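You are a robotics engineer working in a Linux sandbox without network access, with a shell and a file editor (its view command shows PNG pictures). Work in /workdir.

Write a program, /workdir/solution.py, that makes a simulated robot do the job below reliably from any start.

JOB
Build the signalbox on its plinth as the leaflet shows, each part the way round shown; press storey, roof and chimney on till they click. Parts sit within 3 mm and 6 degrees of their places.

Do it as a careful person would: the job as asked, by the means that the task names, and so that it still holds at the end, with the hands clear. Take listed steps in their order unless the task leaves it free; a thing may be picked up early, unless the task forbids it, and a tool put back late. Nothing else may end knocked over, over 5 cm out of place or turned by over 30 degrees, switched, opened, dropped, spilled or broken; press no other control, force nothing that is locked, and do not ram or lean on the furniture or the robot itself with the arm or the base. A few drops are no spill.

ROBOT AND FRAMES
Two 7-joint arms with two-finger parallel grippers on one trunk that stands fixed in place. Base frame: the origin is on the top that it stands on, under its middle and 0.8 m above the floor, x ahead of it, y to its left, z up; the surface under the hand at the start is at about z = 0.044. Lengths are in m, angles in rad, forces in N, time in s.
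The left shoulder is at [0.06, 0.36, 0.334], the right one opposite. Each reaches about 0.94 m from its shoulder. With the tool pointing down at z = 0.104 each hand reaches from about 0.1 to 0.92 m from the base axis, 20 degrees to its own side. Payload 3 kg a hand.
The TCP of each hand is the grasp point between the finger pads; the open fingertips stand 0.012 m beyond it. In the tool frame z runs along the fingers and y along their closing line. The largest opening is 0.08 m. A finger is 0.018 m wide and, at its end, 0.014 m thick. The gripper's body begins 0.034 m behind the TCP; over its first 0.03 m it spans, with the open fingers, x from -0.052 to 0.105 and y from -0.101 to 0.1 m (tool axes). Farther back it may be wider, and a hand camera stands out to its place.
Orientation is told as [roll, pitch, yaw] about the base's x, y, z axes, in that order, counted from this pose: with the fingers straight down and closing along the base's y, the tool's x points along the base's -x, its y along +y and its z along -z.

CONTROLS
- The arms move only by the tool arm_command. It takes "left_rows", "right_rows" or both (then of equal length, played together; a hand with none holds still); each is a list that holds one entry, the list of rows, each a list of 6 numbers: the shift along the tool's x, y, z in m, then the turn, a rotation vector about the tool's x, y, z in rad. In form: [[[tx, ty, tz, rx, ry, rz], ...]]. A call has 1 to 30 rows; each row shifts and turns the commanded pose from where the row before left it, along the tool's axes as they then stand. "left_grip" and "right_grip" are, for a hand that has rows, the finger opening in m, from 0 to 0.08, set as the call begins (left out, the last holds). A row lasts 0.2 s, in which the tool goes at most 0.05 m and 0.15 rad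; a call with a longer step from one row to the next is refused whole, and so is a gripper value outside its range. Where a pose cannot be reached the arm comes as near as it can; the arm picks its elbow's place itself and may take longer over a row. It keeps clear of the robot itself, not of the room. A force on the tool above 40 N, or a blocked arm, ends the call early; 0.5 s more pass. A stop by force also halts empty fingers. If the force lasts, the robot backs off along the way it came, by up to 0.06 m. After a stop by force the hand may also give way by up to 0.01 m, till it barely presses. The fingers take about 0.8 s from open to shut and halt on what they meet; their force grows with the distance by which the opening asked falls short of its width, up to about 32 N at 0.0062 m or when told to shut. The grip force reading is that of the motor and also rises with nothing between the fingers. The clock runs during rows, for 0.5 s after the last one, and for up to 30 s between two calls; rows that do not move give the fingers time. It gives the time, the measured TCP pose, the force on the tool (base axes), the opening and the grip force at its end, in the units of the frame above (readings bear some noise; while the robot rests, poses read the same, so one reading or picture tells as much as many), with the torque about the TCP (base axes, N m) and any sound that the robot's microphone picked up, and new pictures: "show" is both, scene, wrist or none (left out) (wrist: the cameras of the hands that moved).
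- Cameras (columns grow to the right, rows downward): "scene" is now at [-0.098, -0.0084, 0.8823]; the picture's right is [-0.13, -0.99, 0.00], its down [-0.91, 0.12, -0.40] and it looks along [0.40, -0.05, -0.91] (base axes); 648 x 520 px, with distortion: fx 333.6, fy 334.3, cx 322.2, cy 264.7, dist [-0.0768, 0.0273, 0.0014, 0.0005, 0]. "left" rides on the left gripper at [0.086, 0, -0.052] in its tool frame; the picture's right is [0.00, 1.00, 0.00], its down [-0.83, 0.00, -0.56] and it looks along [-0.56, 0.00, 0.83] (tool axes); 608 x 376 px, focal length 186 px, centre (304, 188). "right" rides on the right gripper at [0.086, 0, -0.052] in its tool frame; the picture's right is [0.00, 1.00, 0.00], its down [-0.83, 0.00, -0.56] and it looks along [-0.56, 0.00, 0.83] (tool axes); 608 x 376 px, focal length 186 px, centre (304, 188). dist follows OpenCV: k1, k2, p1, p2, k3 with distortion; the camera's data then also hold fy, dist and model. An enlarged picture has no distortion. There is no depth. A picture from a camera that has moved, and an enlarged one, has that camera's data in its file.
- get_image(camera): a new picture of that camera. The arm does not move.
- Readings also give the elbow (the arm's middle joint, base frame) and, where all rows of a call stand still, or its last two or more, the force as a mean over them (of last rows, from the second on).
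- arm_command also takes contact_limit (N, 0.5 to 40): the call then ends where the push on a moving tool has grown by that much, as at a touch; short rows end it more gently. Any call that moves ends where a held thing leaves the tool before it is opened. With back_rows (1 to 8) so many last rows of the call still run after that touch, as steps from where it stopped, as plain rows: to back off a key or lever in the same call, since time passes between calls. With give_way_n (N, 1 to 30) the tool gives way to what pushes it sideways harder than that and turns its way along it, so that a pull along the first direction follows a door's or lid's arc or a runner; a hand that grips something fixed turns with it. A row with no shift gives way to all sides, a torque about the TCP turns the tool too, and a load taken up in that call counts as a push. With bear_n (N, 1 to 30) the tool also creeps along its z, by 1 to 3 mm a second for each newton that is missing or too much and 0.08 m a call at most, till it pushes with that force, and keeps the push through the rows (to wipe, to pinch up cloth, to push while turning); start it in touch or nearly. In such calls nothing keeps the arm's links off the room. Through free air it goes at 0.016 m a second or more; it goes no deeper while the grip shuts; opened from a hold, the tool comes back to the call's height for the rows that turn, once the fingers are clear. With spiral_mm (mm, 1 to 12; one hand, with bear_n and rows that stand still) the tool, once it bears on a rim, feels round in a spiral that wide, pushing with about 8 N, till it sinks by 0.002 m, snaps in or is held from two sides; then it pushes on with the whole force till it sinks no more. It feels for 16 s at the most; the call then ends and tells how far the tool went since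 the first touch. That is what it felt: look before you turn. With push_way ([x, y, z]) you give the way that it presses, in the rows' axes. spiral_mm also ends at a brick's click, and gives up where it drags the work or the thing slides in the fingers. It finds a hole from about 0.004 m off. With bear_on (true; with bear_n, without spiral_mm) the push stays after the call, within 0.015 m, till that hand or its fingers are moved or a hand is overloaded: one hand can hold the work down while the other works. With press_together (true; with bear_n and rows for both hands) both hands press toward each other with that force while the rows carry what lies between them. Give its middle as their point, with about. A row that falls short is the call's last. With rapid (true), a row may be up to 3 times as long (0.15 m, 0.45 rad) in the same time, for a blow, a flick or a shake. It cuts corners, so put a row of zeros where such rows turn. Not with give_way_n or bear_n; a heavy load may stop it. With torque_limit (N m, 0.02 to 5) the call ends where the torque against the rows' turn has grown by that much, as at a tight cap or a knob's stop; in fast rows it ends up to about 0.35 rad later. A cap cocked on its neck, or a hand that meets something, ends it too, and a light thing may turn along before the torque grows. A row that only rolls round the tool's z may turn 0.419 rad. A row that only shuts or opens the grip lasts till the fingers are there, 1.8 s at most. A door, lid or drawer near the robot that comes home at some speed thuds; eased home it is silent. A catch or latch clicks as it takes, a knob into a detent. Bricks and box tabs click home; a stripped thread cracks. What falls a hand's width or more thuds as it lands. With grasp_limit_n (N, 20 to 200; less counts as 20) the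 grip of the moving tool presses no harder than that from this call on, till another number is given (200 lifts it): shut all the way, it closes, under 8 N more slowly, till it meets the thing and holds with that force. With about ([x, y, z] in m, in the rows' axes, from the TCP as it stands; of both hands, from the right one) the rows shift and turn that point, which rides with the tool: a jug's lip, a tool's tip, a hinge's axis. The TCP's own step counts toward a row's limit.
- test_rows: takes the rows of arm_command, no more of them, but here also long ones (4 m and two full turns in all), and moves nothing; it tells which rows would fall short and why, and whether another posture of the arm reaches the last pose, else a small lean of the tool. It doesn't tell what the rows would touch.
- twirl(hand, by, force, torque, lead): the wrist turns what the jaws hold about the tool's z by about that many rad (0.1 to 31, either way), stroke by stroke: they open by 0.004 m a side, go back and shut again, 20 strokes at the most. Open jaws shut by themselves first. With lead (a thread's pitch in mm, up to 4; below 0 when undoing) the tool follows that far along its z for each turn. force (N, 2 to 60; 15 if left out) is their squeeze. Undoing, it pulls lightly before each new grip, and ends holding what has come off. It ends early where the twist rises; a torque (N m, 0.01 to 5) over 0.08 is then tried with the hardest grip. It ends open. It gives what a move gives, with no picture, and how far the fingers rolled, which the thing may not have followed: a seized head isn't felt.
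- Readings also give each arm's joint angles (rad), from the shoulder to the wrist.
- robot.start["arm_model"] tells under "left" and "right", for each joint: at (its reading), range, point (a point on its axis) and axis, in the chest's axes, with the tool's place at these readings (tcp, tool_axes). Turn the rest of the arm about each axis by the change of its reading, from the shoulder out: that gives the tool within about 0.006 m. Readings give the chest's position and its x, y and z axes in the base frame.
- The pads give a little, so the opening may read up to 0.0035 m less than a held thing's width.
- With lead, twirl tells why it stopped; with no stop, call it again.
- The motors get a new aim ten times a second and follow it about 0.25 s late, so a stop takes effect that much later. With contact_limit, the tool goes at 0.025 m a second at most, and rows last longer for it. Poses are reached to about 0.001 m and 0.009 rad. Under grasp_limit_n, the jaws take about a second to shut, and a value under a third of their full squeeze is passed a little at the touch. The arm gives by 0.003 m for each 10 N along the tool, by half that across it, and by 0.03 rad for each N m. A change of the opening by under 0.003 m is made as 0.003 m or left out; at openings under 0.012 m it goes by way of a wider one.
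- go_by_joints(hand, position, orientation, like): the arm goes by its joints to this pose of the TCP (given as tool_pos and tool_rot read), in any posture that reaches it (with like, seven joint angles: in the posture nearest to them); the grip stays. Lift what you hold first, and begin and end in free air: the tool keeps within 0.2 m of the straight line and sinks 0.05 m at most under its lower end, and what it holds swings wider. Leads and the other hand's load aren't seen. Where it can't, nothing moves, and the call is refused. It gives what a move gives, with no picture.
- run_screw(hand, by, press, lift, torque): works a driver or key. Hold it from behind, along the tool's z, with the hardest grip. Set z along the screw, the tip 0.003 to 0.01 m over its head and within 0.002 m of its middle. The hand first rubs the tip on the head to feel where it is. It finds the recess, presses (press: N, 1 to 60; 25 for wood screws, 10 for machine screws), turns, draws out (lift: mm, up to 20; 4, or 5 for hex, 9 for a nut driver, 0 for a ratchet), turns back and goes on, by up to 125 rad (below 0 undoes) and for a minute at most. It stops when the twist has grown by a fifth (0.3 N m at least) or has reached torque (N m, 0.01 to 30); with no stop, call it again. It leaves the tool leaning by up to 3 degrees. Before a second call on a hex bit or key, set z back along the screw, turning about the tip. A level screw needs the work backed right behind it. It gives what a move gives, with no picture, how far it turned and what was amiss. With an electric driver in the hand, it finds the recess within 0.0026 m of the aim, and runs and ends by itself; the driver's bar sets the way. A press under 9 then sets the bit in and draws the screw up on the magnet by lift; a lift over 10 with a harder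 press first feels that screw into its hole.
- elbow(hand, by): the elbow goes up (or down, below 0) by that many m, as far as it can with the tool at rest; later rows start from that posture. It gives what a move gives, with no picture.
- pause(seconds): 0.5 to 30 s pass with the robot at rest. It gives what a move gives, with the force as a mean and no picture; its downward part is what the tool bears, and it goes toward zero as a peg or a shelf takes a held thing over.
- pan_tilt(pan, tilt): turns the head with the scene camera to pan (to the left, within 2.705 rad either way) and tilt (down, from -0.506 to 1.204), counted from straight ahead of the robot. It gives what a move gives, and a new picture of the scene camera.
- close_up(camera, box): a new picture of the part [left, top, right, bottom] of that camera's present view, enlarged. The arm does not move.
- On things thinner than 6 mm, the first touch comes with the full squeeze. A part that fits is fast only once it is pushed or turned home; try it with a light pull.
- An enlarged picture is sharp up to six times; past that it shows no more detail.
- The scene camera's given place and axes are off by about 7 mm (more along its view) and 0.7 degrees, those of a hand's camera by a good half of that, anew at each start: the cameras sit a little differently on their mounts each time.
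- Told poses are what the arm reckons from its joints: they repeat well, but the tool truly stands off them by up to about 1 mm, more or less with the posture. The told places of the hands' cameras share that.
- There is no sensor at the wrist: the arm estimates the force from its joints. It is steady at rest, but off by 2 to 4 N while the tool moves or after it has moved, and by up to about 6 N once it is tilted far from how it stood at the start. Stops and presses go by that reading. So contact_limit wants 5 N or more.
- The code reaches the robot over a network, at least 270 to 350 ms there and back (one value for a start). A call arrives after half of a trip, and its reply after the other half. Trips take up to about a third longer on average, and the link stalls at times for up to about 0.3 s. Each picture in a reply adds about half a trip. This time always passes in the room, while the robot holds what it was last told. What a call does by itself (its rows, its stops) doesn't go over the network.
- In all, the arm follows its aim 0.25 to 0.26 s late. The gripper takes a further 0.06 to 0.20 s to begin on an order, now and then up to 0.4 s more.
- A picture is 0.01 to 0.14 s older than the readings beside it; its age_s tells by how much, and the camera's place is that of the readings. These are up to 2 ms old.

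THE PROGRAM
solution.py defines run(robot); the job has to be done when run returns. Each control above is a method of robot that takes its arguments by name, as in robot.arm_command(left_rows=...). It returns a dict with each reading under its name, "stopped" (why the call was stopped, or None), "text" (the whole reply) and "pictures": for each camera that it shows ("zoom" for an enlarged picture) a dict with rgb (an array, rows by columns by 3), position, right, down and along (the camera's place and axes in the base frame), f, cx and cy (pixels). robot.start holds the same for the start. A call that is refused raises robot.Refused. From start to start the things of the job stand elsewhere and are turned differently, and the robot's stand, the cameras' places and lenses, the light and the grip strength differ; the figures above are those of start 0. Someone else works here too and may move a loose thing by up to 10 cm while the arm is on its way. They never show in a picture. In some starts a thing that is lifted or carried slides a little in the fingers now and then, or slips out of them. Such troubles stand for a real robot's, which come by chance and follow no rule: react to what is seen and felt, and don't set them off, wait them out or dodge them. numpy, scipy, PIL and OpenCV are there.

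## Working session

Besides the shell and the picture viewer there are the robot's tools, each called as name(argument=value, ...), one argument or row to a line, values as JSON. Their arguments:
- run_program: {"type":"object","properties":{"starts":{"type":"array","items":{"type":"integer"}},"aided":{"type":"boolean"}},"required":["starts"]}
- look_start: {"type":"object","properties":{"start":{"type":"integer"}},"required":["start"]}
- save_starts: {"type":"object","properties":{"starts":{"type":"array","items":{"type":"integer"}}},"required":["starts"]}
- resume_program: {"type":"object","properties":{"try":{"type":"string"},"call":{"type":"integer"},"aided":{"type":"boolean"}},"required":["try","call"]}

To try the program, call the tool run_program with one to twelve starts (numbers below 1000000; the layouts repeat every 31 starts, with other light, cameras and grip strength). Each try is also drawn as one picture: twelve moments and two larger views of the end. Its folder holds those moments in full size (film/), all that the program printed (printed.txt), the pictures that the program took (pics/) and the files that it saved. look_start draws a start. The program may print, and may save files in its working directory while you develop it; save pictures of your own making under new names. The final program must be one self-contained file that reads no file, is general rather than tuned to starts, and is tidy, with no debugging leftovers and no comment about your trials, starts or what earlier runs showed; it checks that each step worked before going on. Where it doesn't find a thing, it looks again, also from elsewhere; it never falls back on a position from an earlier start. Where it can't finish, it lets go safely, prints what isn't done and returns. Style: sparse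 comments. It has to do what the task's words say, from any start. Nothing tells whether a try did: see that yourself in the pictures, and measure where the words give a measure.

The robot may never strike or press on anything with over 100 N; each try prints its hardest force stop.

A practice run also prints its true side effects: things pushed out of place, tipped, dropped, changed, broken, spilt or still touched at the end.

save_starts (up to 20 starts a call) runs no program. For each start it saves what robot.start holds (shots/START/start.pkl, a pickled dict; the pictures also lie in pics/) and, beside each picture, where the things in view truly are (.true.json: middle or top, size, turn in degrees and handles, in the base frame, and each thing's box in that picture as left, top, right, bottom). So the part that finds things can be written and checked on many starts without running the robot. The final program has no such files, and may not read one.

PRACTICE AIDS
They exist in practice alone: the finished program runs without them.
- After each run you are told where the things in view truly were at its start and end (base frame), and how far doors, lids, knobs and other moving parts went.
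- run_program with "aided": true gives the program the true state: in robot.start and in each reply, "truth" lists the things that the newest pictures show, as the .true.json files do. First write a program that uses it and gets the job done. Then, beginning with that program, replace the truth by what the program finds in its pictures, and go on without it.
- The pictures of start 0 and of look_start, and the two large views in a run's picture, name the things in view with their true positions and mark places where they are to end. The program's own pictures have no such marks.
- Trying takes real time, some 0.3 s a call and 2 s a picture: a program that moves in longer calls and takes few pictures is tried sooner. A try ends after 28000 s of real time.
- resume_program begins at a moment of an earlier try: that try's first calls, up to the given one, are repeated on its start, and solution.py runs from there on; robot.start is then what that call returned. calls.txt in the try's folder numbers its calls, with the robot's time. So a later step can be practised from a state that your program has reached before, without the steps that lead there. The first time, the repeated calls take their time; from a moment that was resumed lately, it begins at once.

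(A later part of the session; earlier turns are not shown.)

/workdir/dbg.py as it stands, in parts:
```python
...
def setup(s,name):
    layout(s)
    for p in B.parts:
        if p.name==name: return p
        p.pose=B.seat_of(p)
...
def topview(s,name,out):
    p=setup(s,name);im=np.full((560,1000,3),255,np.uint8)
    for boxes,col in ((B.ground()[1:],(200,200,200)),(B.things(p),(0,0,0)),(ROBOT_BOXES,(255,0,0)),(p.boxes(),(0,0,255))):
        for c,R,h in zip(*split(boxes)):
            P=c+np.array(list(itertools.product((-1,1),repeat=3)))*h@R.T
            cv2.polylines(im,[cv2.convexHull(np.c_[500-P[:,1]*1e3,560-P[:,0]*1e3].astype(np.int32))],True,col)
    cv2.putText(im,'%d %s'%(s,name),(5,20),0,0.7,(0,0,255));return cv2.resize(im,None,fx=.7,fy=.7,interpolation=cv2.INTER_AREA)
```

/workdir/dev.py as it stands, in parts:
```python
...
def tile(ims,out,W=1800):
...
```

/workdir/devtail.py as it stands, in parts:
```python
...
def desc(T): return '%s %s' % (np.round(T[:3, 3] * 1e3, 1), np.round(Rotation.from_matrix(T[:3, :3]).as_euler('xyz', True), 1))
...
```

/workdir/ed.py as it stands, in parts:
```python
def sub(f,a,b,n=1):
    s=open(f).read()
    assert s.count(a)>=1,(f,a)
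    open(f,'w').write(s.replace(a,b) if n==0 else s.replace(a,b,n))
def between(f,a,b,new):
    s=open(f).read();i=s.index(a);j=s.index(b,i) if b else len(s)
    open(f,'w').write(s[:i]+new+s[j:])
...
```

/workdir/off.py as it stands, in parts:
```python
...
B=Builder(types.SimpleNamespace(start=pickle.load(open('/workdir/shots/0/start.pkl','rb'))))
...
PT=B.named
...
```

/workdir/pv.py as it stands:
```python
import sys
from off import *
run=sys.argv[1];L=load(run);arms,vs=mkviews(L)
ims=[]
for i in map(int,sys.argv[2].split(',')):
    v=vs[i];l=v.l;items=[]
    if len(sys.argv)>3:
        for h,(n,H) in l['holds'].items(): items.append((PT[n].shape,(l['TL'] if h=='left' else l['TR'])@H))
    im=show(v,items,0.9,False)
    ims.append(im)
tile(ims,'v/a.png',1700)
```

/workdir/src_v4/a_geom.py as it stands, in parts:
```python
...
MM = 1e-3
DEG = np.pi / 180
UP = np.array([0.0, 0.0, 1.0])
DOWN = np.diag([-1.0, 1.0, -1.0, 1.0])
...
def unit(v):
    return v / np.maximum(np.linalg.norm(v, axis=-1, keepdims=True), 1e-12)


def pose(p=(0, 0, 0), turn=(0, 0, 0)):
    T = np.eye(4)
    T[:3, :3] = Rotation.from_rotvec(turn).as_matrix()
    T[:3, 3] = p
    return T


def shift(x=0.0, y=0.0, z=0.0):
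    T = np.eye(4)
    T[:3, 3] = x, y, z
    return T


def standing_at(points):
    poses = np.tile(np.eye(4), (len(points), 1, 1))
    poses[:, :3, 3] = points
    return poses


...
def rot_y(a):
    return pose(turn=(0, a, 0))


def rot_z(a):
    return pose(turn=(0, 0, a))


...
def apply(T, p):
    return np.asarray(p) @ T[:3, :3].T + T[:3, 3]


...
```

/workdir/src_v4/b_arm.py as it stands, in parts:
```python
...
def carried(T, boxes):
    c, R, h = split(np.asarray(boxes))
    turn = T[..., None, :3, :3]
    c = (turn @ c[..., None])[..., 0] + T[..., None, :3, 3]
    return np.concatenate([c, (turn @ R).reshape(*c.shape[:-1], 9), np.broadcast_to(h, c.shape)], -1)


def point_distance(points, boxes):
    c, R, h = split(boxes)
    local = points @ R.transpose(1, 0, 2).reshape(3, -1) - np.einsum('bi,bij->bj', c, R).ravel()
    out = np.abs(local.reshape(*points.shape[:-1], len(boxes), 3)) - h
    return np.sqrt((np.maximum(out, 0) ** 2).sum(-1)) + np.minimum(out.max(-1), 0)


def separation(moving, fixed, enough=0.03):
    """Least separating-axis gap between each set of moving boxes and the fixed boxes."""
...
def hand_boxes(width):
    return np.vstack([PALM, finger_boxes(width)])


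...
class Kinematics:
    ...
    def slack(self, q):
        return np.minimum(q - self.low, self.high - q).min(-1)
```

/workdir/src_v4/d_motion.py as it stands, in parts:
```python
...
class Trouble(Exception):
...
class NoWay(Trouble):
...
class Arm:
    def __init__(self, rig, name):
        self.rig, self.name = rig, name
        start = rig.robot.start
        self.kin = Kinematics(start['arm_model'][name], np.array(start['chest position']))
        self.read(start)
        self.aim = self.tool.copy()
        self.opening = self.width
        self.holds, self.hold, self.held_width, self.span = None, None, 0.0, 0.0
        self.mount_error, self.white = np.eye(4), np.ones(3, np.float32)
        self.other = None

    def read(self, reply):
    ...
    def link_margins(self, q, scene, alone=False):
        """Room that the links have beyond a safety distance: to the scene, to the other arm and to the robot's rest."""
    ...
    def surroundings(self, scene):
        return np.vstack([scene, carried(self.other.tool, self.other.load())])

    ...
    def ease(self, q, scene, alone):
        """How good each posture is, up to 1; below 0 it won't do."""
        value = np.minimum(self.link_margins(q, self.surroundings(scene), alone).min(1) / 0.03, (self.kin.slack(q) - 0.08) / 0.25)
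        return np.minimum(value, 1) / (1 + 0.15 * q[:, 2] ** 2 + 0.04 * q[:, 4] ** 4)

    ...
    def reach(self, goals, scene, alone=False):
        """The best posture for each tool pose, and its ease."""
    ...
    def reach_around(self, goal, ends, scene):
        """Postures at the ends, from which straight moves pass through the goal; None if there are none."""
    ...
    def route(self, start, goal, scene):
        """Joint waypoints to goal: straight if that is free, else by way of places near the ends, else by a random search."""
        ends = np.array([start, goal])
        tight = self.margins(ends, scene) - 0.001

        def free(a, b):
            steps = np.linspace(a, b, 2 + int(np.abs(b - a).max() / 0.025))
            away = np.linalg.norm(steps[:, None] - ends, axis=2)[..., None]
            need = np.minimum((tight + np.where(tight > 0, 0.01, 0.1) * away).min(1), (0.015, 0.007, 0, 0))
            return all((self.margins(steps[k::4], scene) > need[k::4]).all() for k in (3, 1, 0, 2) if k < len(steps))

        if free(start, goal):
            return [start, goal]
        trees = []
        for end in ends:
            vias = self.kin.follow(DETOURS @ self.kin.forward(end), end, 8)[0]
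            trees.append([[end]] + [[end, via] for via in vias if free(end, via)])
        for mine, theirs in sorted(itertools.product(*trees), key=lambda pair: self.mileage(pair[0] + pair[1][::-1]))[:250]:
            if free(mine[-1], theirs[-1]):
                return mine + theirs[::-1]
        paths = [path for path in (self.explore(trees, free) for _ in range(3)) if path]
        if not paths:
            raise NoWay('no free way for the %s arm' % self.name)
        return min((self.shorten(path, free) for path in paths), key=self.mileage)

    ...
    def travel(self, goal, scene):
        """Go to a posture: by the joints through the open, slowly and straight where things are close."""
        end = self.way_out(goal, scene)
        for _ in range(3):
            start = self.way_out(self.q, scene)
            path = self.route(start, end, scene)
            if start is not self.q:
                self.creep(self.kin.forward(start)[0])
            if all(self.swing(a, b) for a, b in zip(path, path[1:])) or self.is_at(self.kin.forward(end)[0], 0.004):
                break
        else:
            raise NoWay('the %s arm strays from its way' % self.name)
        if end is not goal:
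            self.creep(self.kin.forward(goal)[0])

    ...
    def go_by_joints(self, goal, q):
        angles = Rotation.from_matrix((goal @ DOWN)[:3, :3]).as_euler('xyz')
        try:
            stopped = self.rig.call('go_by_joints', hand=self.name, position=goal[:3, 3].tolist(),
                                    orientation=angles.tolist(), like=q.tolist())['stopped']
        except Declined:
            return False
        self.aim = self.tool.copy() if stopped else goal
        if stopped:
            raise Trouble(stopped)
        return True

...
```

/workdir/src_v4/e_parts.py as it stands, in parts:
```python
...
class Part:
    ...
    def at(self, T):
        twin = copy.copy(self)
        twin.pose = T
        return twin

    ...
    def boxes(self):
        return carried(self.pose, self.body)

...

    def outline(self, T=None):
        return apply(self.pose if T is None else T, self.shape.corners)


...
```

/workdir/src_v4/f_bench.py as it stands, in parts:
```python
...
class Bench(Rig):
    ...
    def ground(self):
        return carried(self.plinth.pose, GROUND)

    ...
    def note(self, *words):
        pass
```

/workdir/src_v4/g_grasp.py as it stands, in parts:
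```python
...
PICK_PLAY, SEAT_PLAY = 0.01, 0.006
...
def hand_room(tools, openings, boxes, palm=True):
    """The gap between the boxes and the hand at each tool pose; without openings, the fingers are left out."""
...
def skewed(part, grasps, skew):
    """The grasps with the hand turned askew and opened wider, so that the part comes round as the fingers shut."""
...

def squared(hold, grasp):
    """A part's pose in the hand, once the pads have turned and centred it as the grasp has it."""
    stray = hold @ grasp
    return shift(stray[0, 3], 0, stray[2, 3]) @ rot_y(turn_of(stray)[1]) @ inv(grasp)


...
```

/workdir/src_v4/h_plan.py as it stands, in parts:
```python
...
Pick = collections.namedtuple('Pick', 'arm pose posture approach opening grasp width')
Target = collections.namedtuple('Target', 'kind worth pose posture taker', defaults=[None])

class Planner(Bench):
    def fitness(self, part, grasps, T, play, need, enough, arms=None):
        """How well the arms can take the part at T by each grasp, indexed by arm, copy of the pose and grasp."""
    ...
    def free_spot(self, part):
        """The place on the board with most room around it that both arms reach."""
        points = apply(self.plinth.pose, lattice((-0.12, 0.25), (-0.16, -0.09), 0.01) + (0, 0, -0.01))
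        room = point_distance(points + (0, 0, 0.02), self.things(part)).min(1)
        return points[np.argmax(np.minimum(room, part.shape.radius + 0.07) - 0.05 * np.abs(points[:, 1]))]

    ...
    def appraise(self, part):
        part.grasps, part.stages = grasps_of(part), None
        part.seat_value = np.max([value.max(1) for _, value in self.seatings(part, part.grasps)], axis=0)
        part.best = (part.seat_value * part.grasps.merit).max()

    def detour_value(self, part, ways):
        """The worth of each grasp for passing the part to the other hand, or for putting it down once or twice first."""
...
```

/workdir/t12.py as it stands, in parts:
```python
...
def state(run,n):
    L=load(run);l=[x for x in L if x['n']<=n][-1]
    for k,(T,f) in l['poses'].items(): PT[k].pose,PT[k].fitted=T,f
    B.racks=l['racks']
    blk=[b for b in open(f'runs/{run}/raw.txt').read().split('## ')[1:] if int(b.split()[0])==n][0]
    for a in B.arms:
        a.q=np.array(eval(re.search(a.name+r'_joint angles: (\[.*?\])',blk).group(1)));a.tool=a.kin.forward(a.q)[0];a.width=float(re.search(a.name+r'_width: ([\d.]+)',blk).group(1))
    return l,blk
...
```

```bash
cd /workdir; cat ed.py; python3 - <<'E'
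from ed import *
# motion: trail, wider berth for the other arm, stops count as no way
sub(D,"        self.other = None\n","        self.other, self.trail = None, []\n")
sub(D,"""        value = np.minimum(self.link_margins(q, self.surroundings(scene), alone).min(1) / 0.03, (self.kin.slack(q) - 0.08) / 0.25)
""","""        room = (self.link_margins(q, self.surroundings(scene), alone) - (0, 0.012, 0)) / (0.03, 0.06, 0.03)
        value = np.minimum(room.min(1), (self.kin.slack(q) - 0.08) / 0.25)
""")
sub(D,"(0.015, 0.007, 0, 0))","(0.015, 0.007, 0.025, 0))")
sub(D,"""        for mine, theirs in sorted(""","""        back = [start]
        for via in self.trail[::-1]:
            if free(back[-1], via):
                back = back + [via]
                trees[0].append(back)
        for mine, theirs in sorted(""")
sub(D,"""straight if that is free, else by way of places near the ends, else by a random search.""","""straight, else by way of places near the ends or passed before, else by a random search.""")
sub(D,"""            if start is not self.q:
""","""            self.trail = self.trail[-6:] + path
            if start is not self.q:
""")
sub(D,"""        if stopped:
            raise Trouble(stopped)
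""","""        if stopped:
            raise NoWay(stopped)
""")
sub(G,"""def squared(hold, grasp):""",'''FINGERTIPS = np.array([(x, y, 12) for x in (-9, 9) for y in (-14.5, 14.5)]) * MM
ATTITUDES = np.array([rot_z(way) @ rot_y(lean * DEG) @ rot_z(spin - way) @ DOWN for lean in (0, 20, 40, 55)
                      for way in np.arange(8 if lean else 1) * np.pi / 4 for spin in np.arange(4) * np.pi / 2])


def touches(part, side):
    """Tool poses at which the shut fingertips touch the part where it faces that way: on its top, or low on a side."""
    points, spot = part.outline(), part.mass_centre()
    tools = rot_z(part.bearing()) @ ATTITUDES
    corners = FINGERTIPS @ tools[:, :3, :3].transpose(0, 2, 1)
    rear = corners @ (side + UP)
    leading = (rear < rear.min(1, keepdims=True) + 0.002)[..., None]
    tools[:, :3, 3] = spot + side * ((points - spot) @ side).max() - (corners * leading).sum(1) / leading.sum(1)
    if side[2] == 0:
        gap_below = np.clip(0.2 * np.ptp(points[:, 2]), 0.0015, 0.003)
        tools[:, 2, 3] = points[:, 2].min() + gap_below - corners[..., 2].min(1)
    return tools[hand_room(shift(*0.003 * side) @ tools, np.zeros(len(tools)), part.boxes()) > 0]


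def squared(hold, grasp):''')
sub(E,"""    def outline(self, T=None):""",'''    def mass_centre(self):
        return apply(self.pose, np.average(self.body[:, :3], 0, self.body[:, 12:].prod(1)))

    def bearing(self):
        """The heading of an axis that lies level."""
        x, y = self.pose[:2, np.abs(self.pose[2, :3]).argmin()]
        return np.arctan2(y, x)

    def outline(self, T=None):''')
sub(H,"""Target = collections""","""Drag = collections.namedtuple('Drag', 'arm posture touch side travel')
Target = collections""")
open(H,'a').write('''
    def slides(self, part):
        """Ways that the part can be slid over the ground, each with its promise for a grasp there."""
        onward = self.detour_value(part, []) * part.grasps.merit / part.best
        things, board, middle = self.things(part), self.ground()[1:] + np.r_[np.zeros(14), 1], part.mass_centre()
        for angle in part.bearing() + np.arange(16) * np.pi / 8:
            travels = np.outer(np.arange(19) * 0.005, rot_z(angle)[:3, 0])
            track = carried(standing_at(travels + 0.002 * UP) @ part.pose, part.body)
            room = np.minimum(separation(track, things, 0.003), separation(track, self.ground()))
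            brink = point_distance(middle + travels, board)[:, 0]
            free = np.cumprod((room > min(room[0], 0.002) - 0.001) & ((brink < max(brink[0], -0.015) + 0.001) | (brink[0] > 0)))
            for travel in travels[[k for k in (5, 11, 18) if free[k]]]:
                moved = part.at(shift(*travel) @ part.pose)
                grip = (self.fitness(part, part.grasps, moved.pose, PICK_PLAY, 0.004, 0.01) * onward[:, None]).max()
                progress = travel @ unit(self.free_spot(part) - middle)
                room = separation(moved.boxes()[None], things)[0]
                yield (np.sqrt(grip) + 0.3 * progress) * (0.02 + room) / (0.15 + np.linalg.norm(travel)), travel

    def choose_drag(self, part):
        """A way to slide the part with the fingertips to where it is easier to take, if there is one."""
        sides = [UP] + [rot_z(part.bearing() + k * np.pi / 2)[:3, 0] for k in range(4)]
        contacts, scene, points = [touches(part, side) for side in sides], self.scene(part), part.outline()
        choice, most = None, 0.002
        for promise, travel in sorted(self.slides(part), key=lambda slide: -slide[0]):
            way = unit(travel)
            stays_up = ((points - part.mass_centre()) @ way).max() > 0.6 * np.ptp(points[:, 2])
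            for side, tools in zip(sides, contacts):
                if promise < most or not (stays_up if side is UP else side @ way < -0.9):
                    continue
                stations = [shift(*0.005 * side) @ tools @ shift(z=-0.04), shift(*0.005 * side) @ tools] + [shift(*s * travel) @ tools for s in (0.3, 0.6, 1)]
                room = np.min([np.minimum(hand_room(T, np.zeros(len(T)), self.things(part)), 5 * hand_room(T, np.zeros(len(T)), self.ground()))
                               for T in stations], axis=0)
                fit_for = np.clip(room / 0.006 - 0.3, 0, 1) * tools[:, 2, 2] ** 2 * (0.7 if side is UP else (side @ way) ** 4)
                for arm in self.arms:
                    ease = np.minimum(*[arm.reach(T[fit_for > 0], scene, True)[1] for T in (stations[1], stations[-1])])
                    worth = promise * fit_for[fit_for > 0] * np.clip(ease / 0.6, 0, 1)
                    if worth.max(initial=0) > most:
                        k = np.flatnonzero(fit_for > 0)[worth.argmax()]
                        postures = arm.reach_around(tools[k], [stations[0][k], stations[-1][k]], scene)
                        if postures:
                            choice, most = Drag(arm, postures[0], tools[k], side, travel), worth.max()
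                            self.note('drag', arm.name, promise, most, side, travel / MM, tools[k] @ DOWN)
        return choice
''')
E
cat > t13.py <<'E'
from dbg import *
B.note=lambda *w: print(*[desc(x) if getattr(x,'shape',0)==(4,4) else np.round(x,3) if not isinstance(x,str) else x for x in w])
for s,n in ((17,'chimney'),(1,'lever frame')):
    p=setup(s,n);B.appraise(p);t=time.process_time();print(s,n,desc(p.pose));d=B.choose_drag(p);print(time.process_time()-t)
tile([topview(17,'chimney',0),topview(1,'lever frame',0)],'v/a.png')
E
python3 t13.py
```

```text
def sub(f,a,b,n=1):
    s=open(f).read()
    assert s.count(a)>=1,(f,a)
    open(f,'w').write(s.replace(a,b) if n==0 else s.replace(a,b,n))
def between(f,a,b,new):
    s=open(f).read();i=s.index(a);j=s.index(b,i) if b else len(s)
    open(f,'w').write(s[:i]+new+s[j:])
A,Bm,C,D,E,F,G,H,I=['/workdir/src/%s.py'%n for n in 'a_geom b_arm c_vision d_motion e_parts f_bench g_grasp h_plan i_build'.split()]
17 chimney [ 273.7 -370.    21. ] [  0. -87.  54.]
14.785095425000002
1 lever frame [ 170.  -296.     0.8] [  0.   0. -78.]
7.475768328000001
```

View /workdir/v/a.png

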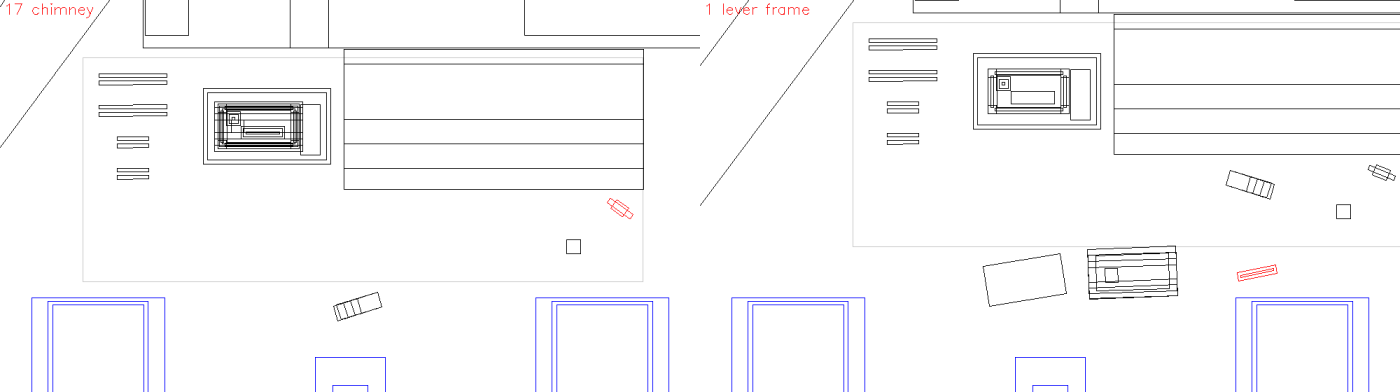

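```bash
cd /workdir; cat > t13.py <<'E'
from dbg import *
for s,n in ((17,'chimney'),(1,'lever frame')):
    p=setup(s,n);B.appraise(p);print(s,n,desc(p.pose))
    for pr,t in sorted(B.slides(p),key=lambda x:-x[0])[:6]: print('  ',round(pr,3),np.round(t*1e3))
    for side in [UP] + [rot_z(p.bearing() + k * np.pi / 2)[:3, 0] for k in range(4)]:
        T=touches(p,side);room=hand_room(T,np.zeros(len(T)),B.things(p));g=hand_room(T,np.zeros(len(T)),B.ground());ok=(room>0.002)&(g>0.0004)
        o=''
        for a in B.arms:
            e=a.reach(T[ok],B.scene(p),True)[1]
            if len(e): k=e.argmax();o+=' %s %.2f z%s'%(a.name[0],e[k],np.round(T[ok][k][:3,2],2))
        print(np.round(side,2),len(T),ok.sum(),o)
E
python3 t13.py
```

```text
17 chimney [ 273.7 -370.    21. ] [  0. -87.  54.]
   0.022 [-54.  -9.   0.]
   0.009 [-53.  13.   0.]
   0.004 [-14.  89.   0.]
   0.003 [-9. 54.  0.]
   0.002 [-29.  47.   0.]
   0.002 [-13.  21.   0.]
[0. 0. 1.] 100 6  l -0.57 z[ 0.34  0.05 -0.94] r 0.22 z[ 0.38  0.52 -0.77]
[-0.81  0.59  0.  ] 68 3  l -0.48 z[ 0.28 -0.2  -0.94] r -0.08 z[ 0.2   0.28 -0.94]
[-0.59 -0.81  0.  ] 72 12  l -0.87 z[ 0.28 -0.2  -0.94] r 0.26 z[-0.05  0.34 -0.94]
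[ 0.81 -0.59  0.  ] 68 0 
[0.59 0.81 0.  ] 72 0 
1 lever frame [ 170.  -296.     0.8] [  0.   0. -78.]
   0.121 [10. 54.  0.]
   0.081 [-11.  54.   0.]
   0.019 [-5. 24.  0.]
   0.004 [-14.  21.   0.]
   0.002 [ 5. 25.  0.]
   0.002 [14. 21.  0.]
[0. 0. 1.] 100 0 
[ 0.21 -0.98 -0.  ] 54 0 
[0.98 0.21 0.  ] 46 0 
[-0.21  0.98  0.  ] 54 1  l -0.24 z[ 0.07 -0.33 -0.94] r -0.22 z[ 0.07 -0.33 -0.94]
[-0.98 -0.21  0.  ] 46 0 
```

```bash
cd /workdir; python3 - <<'E'
from ed import *
sub(G,"for spin in np.arange(4) * np.pi / 2])","for spin in np.arange(16) * np.pi / 8])")
between(H,"    def slides(self, part):",None,'''    def slides(self, part):
        """Ways that the part can be slid over the ground, each with its promise for a grasp there."""
        onward = self.detour_value(part, []) / part.best
        ways = [(part.grasps, 1)] + [(skewed(part, part.grasps, (0, 0, angle * DEG)), 0.5) for angle in (-35, 35)]
        things, board, middle = self.things(part), self.ground()[1:] + np.r_[np.zeros(14), 1], part.mass_centre()
        for angle in part.bearing() + np.arange(16) * np.pi / 8:
            travels = np.outer(np.arange(19) * 0.005, rot_z(angle)[:3, 0])
            track = carried(standing_at(travels + 0.002 * UP) @ part.pose, part.body)
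            room = np.minimum(separation(track, things, 0.003), separation(track, self.ground()))
            brink = point_distance(middle + travels, board)[:, 0]
            free = np.cumprod((room > min(room[0], 0.002) - 0.001) & ((brink < max(brink[0], -0.015) + 0.001) | (brink[0] > 0)))
            for travel in travels[[k for k in (5, 11, 18) if free[k]]]:
                moved = part.at(shift(*travel) @ part.pose)
                grip = max(factor * (self.fitness(part, way, moved.pose, PICK_PLAY, 0.003, 0.009) * way.merit * onward[:, None]).max()
                           for way, factor in ways)
                progress = travel @ unit(self.free_spot(part) - middle)
                room = separation(moved.boxes()[None], things)[0]
                yield (np.sqrt(grip) + 0.3 * progress) * (0.02 + room) / (0.15 + np.linalg.norm(travel)), travel

    def choose_drag(self, part):
        """A way to slide the part with the fingertips to where it is easier to take, if there is one."""
        def room_at(tools):
            shut = np.zeros(len(tools))
            return np.minimum(hand_room(tools, shut, self.things(part)), 5 * hand_room(tools, shut, self.ground()))

        sides = [UP] + [rot_z(part.bearing() + k * np.pi / 2)[:3, 0] for k in range(4)]
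        scene, points, contacts = self.scene(part), part.outline(), []
        for side in sides:
            tools = touches(part, side)
            room = np.min([room_at(shift(*0.005 * side) @ tools @ shift(z=-back)) for back in (0, 0.02, 0.04)], axis=0)
            tools, room = tools[room > 0.002], room[room > 0.002]
            flush = 0.7 if side is UP else np.abs(side @ tools[:, :3, :3]).max(1) ** 2
            for arm in self.arms:
                ease = np.clip(arm.reach(tools, scene, True)[1] / 0.6, 0, 1)
                contacts.append((arm, side, tools, ease * np.minimum(room / 0.006, 1) * flush * tools[:, 2, 2] ** 2))
        choice, most = None, 0.002
        for promise, travel in sorted(self.slides(part), key=lambda slide: -slide[0]):
            way = unit(travel)
            stays_up = ((points - part.mass_centre()) @ way).max() > 0.6 * np.ptp(points[:, 2])
            for arm, side, tools, value in contacts:
                worth = promise * value * (stays_up if side is UP else (side @ way < -0.9) * (side @ way) ** 4)
                for k in np.argsort(-worth)[:12]:
                    track = standing_at(np.outer((0.25, 0.5, 0.75, 1), travel)) @ tools[k]
                    if worth[k] > most and room_at(track).min() > 0.002:
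                        postures = arm.reach_around(tools[k], [shift(*0.005 * side) @ tools[k] @ shift(z=-0.04), track[-1]], scene)
                        if postures:
                            choice, most = Drag(arm, postures[0], tools[k], side, travel), worth[k]
                            self.note('drag', arm.name, promise, most, side, travel / MM, tools[k] @ DOWN)
        return choice
''')
E
cat > t13.py <<'E'
from dbg import *
B.note=lambda *w: print(*[desc(x) if getattr(x,'shape',0)==(4,4) else np.round(x,3) if not isinstance(x,str) else x for x in w])
for s,n in ((17,'chimney'),(1,'lever frame')):
    p=setup(s,n);B.appraise(p);t=time.process_time();print(s,n,desc(p.pose));d=B.choose_drag(p);print(time.process_time()-t, d and np.round(d.posture,2))
E
python3 t13.py
```

```text
17 chimney [ 273.7 -370.    21. ] [  0. -87.  54.]
24.437638523 None
1 lever frame [ 170.  -296.     0.8] [  0.   0. -78.]
drag left 0.113 0.029 [0. 0. 1.] [10.023 54.079  0.   ] [ 165.1 -286.9   57.3] [ -17.8   -36.43 -139.6 ]
11.197545907000006 [ 0.25  1.39  1.23  1.68 -0.68  0.97 -1.01]
```

```bash
cd /workdir; cat > t14.py <<'E'
from dbg import *
for s,n in ((17,'chimney'),):
    p=setup(s,n);B.appraise(p);print(s,n,desc(p.pose))
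    for pr,t in sorted(B.slides(p),key=lambda x:-x[0])[:8]: print('  ',round(pr,3),np.round(t*1e3))
    for side in [UP] + [rot_z(p.bearing() + k * np.pi / 2)[:3, 0] for k in range(4)]:
        T=touches(p,side);room=hand_room(T,np.zeros(len(T)),B.things(p));g=hand_room(T,np.zeros(len(T)),B.ground());ok=(room>0.002)&(g>0.0004)
        o=''
        for a in B.arms:
            q,e=a.reach(T[ok],B.scene(p),True)
            for k in np.argsort(-e)[:2]: o+='\n     %s %.2f z%s x%s room %.1f %s %s'%(a.name[0],e[k],np.round(T[ok][k][:3,2],2),np.round(T[ok][k][:3,0],2),room[ok][k]*1e3,np.round(a.link_margins(q[k],B.scene(p),True)[0],3),np.round(q[k],1))
        print(np.round(side,2),len(T),ok.sum(),o)
E
python3 t14.py
```

```text
17 chimney [ 273.7 -370.    21. ] [  0. -87.  54.]
   0.024 [-54.  -9.   0.]
   0.012 [-53.  13.   0.]
   0.008 [-14.  89.   0.]
   0.005 [ 6. 24.  0.]
   0.003 [-9. 54.  0.]
   0.002 [-29.  47.   0.]
   0.002 [-13.  21.   0.]
   0.002 [-44.  32.   0.]
[0. 0. 1.] 400 32 
     l -0.16 z[ 0.05 -0.34 -0.94] x[-0.99 -0.16  0.  ] room 10.4 [ 0.039  0.016 -0.005] [ 0.7  1.2  0.8  1.3 -1.1  0.6  2. ]
     l -0.34 z[ 0.28 -0.2  -0.94] x[-0.93  0.2  -0.32] room 7.8 [-0.003 -0.03  -0.018] [-2.5 -1.7 -1.7  1.2 -2.   1.3  1.7]
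     r 0.22 z[ 0.38  0.52 -0.77] x[ 0.92 -0.31  0.25] room 5.5 [0.033 0.545 0.031] [-1.9  0.8  0.6  2.8 -2.5 -0.2 -1.7]
     r 0.22 z[ 0.38  0.52 -0.77] x[ 0.81 -0.59  0.  ] room 4.8 [0.03  0.545 0.028] [-1.9  0.8  0.6  2.8 -2.6 -0.2 -1.3]
[-0.81  0.59  0.  ] 232 11 
     l -0.48 z[ 0.28 -0.2  -0.94] x[-0.76  0.55 -0.34] room 3.3 [-0.007 -0.045 -0.009] [-2.6 -1.6 -1.8  1.4 -1.9  1.2  1.4]
     l -0.51 z[ 0.05 -0.34 -0.94] x[-0.86 -0.5   0.13] room 3.2 [ 0.005 -0.016 -0.015] [ 1.2  0.9  0.1  1.6 -0.2  0.3  2. ]
     r 0.20 z[-0.05  0.34 -0.94] x[-0.86 -0.5  -0.13] room 9.5 [0.066 0.496 0.01 ] [-0.5  0.4 -0.3  2.9 -2.  -0.4  0.7]
     r 0.00 z[ 0.  0. -1.] x[-0.85 -0.52  0.  ] room 7.7 [0.013 0.404 0.   ] [ 0.6  0.2 -0.2  3.   2.2  0.1 -2.4]
[-0.59 -0.81  0.  ] 264 26 
     l -0.12 z[-0.2  -0.28 -0.94] x[-0.96 -0.12  0.24] room 3.2 [0.021 0.004 0.002] [ 0.8  1.4  0.9  1.1 -0.8  0.8  1.7]
     l -0.87 z[ 0.28 -0.2  -0.94] x[-0.76  0.55 -0.34] room 2.9 [-0.029 -0.037 -0.021] [ 1.   1.2  0.6  1.1 -1.1  0.8  1.3]
     r 0.26 z[-0.05  0.34 -0.94] x[ 0.8  -0.55 -0.24] room 12.0 [0.073 0.508 0.047] [-0.8  0.4 -0.   2.7 -2.5 -0.3 -0.9]
     r 0.23 z[-0.05  0.34 -0.94] x[ 0.97 -0.21 -0.13] room 12.0 [0.078 0.506 0.053] [-0.7  0.4 -0.1  2.7 -2.4 -0.4 -1.3]
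[ 0.81 -0.59  0.  ] 232 1 
     l -1.66 z[ 0.34  0.05 -0.94] x[-0.92  0.24 -0.32] room 7.3 [-0.051 -0.053 -0.037] [ 1.2  1.3  0.3  0.7 -0.8  1.2  1.4]
     r -0.11 z[ 0.34  0.05 -0.94] x[-0.92  0.24 -0.32] room 7.3 [ 0.002  0.478 -0.011] [-0.2  0.1  0.   3.   2.8  0.3 -2.7]
[0.59 0.81 0.  ] 268 2 
     l -0.53 z[ 0.28 -0.2  -0.94] x[-0.95 -0.18 -0.24] room 3.0 [ 0.025 -0.02  -0.006] [ 1.1  0.9  0.2  1.5 -0.7  0.5  2. ]
     l -1.88 z[ 0.34  0.05 -0.94] x[-0.8  -0.51 -0.32] room 4.9 [-0.058 -0.066 -0.035] [ 1.6  1.1 -0.4  1.3  0.   0.8  2. ]
     r -0.06 z[ 0.28 -0.2  -0.94] x[-0.95 -0.18 -0.24] room 3.0 [ 0.01   0.385 -0.006] [ 1.1  0.3 -0.9  2.9 -2.8  0.2 -3.4]
     r -1.00 z[ 0.34  0.05 -0.94] x[-0.8  -0.51 -0.32] room 4.9 [0.253 0.459 0.321] [0. 0. 0. 0. 0. 0. 0.]
```

```bash
cd /workdir; cat > t15.py <<'E'
from t12 import *
l,blk=state('023_start110',426);a=B.right
hb=carried(a.tool,hand_boxes(a.width));sc=B.things(PT['chimney'])
for i,b in enumerate(hb[:7]):
    d=[separation(b[None,None],s[None],0.1)[0] for s in sc];print(i,np.argmin(d),round(min(d),4))
print(desc(a.tool@DOWN))
E
python3 t15.py; grep -h "leant" runs/*/notes.txt | cut -c1-120 | head; grep -c "" runs/023_start110/printed.txt; python3 pv.py 023_start103 86,88,90 ; 
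```

```text
0 0 0.0194
1 0 0.0065
2 18 0.0183
3 18 0.043
4 0 0.0319
5 0 0.0634
6 0 0.0089
[ 258.  -391.    32.6] [ 1.65 -2.46 24.11]
[490 1114s p124] stop stopped (left hand): the arm was blocked ['the left wrist leant on something, up to 19 N', 'stops 
[181 388s p51] stop stopped (left hand): the arm was blocked ['the left forearm leant on something, up to 61 N', 'stops 
[426 919s p112] stop None ['the right forearm leant on something, up to 7 N']
[427 921s p112] stop None ['the right forearm leant on something, up to 5 N']
6
```

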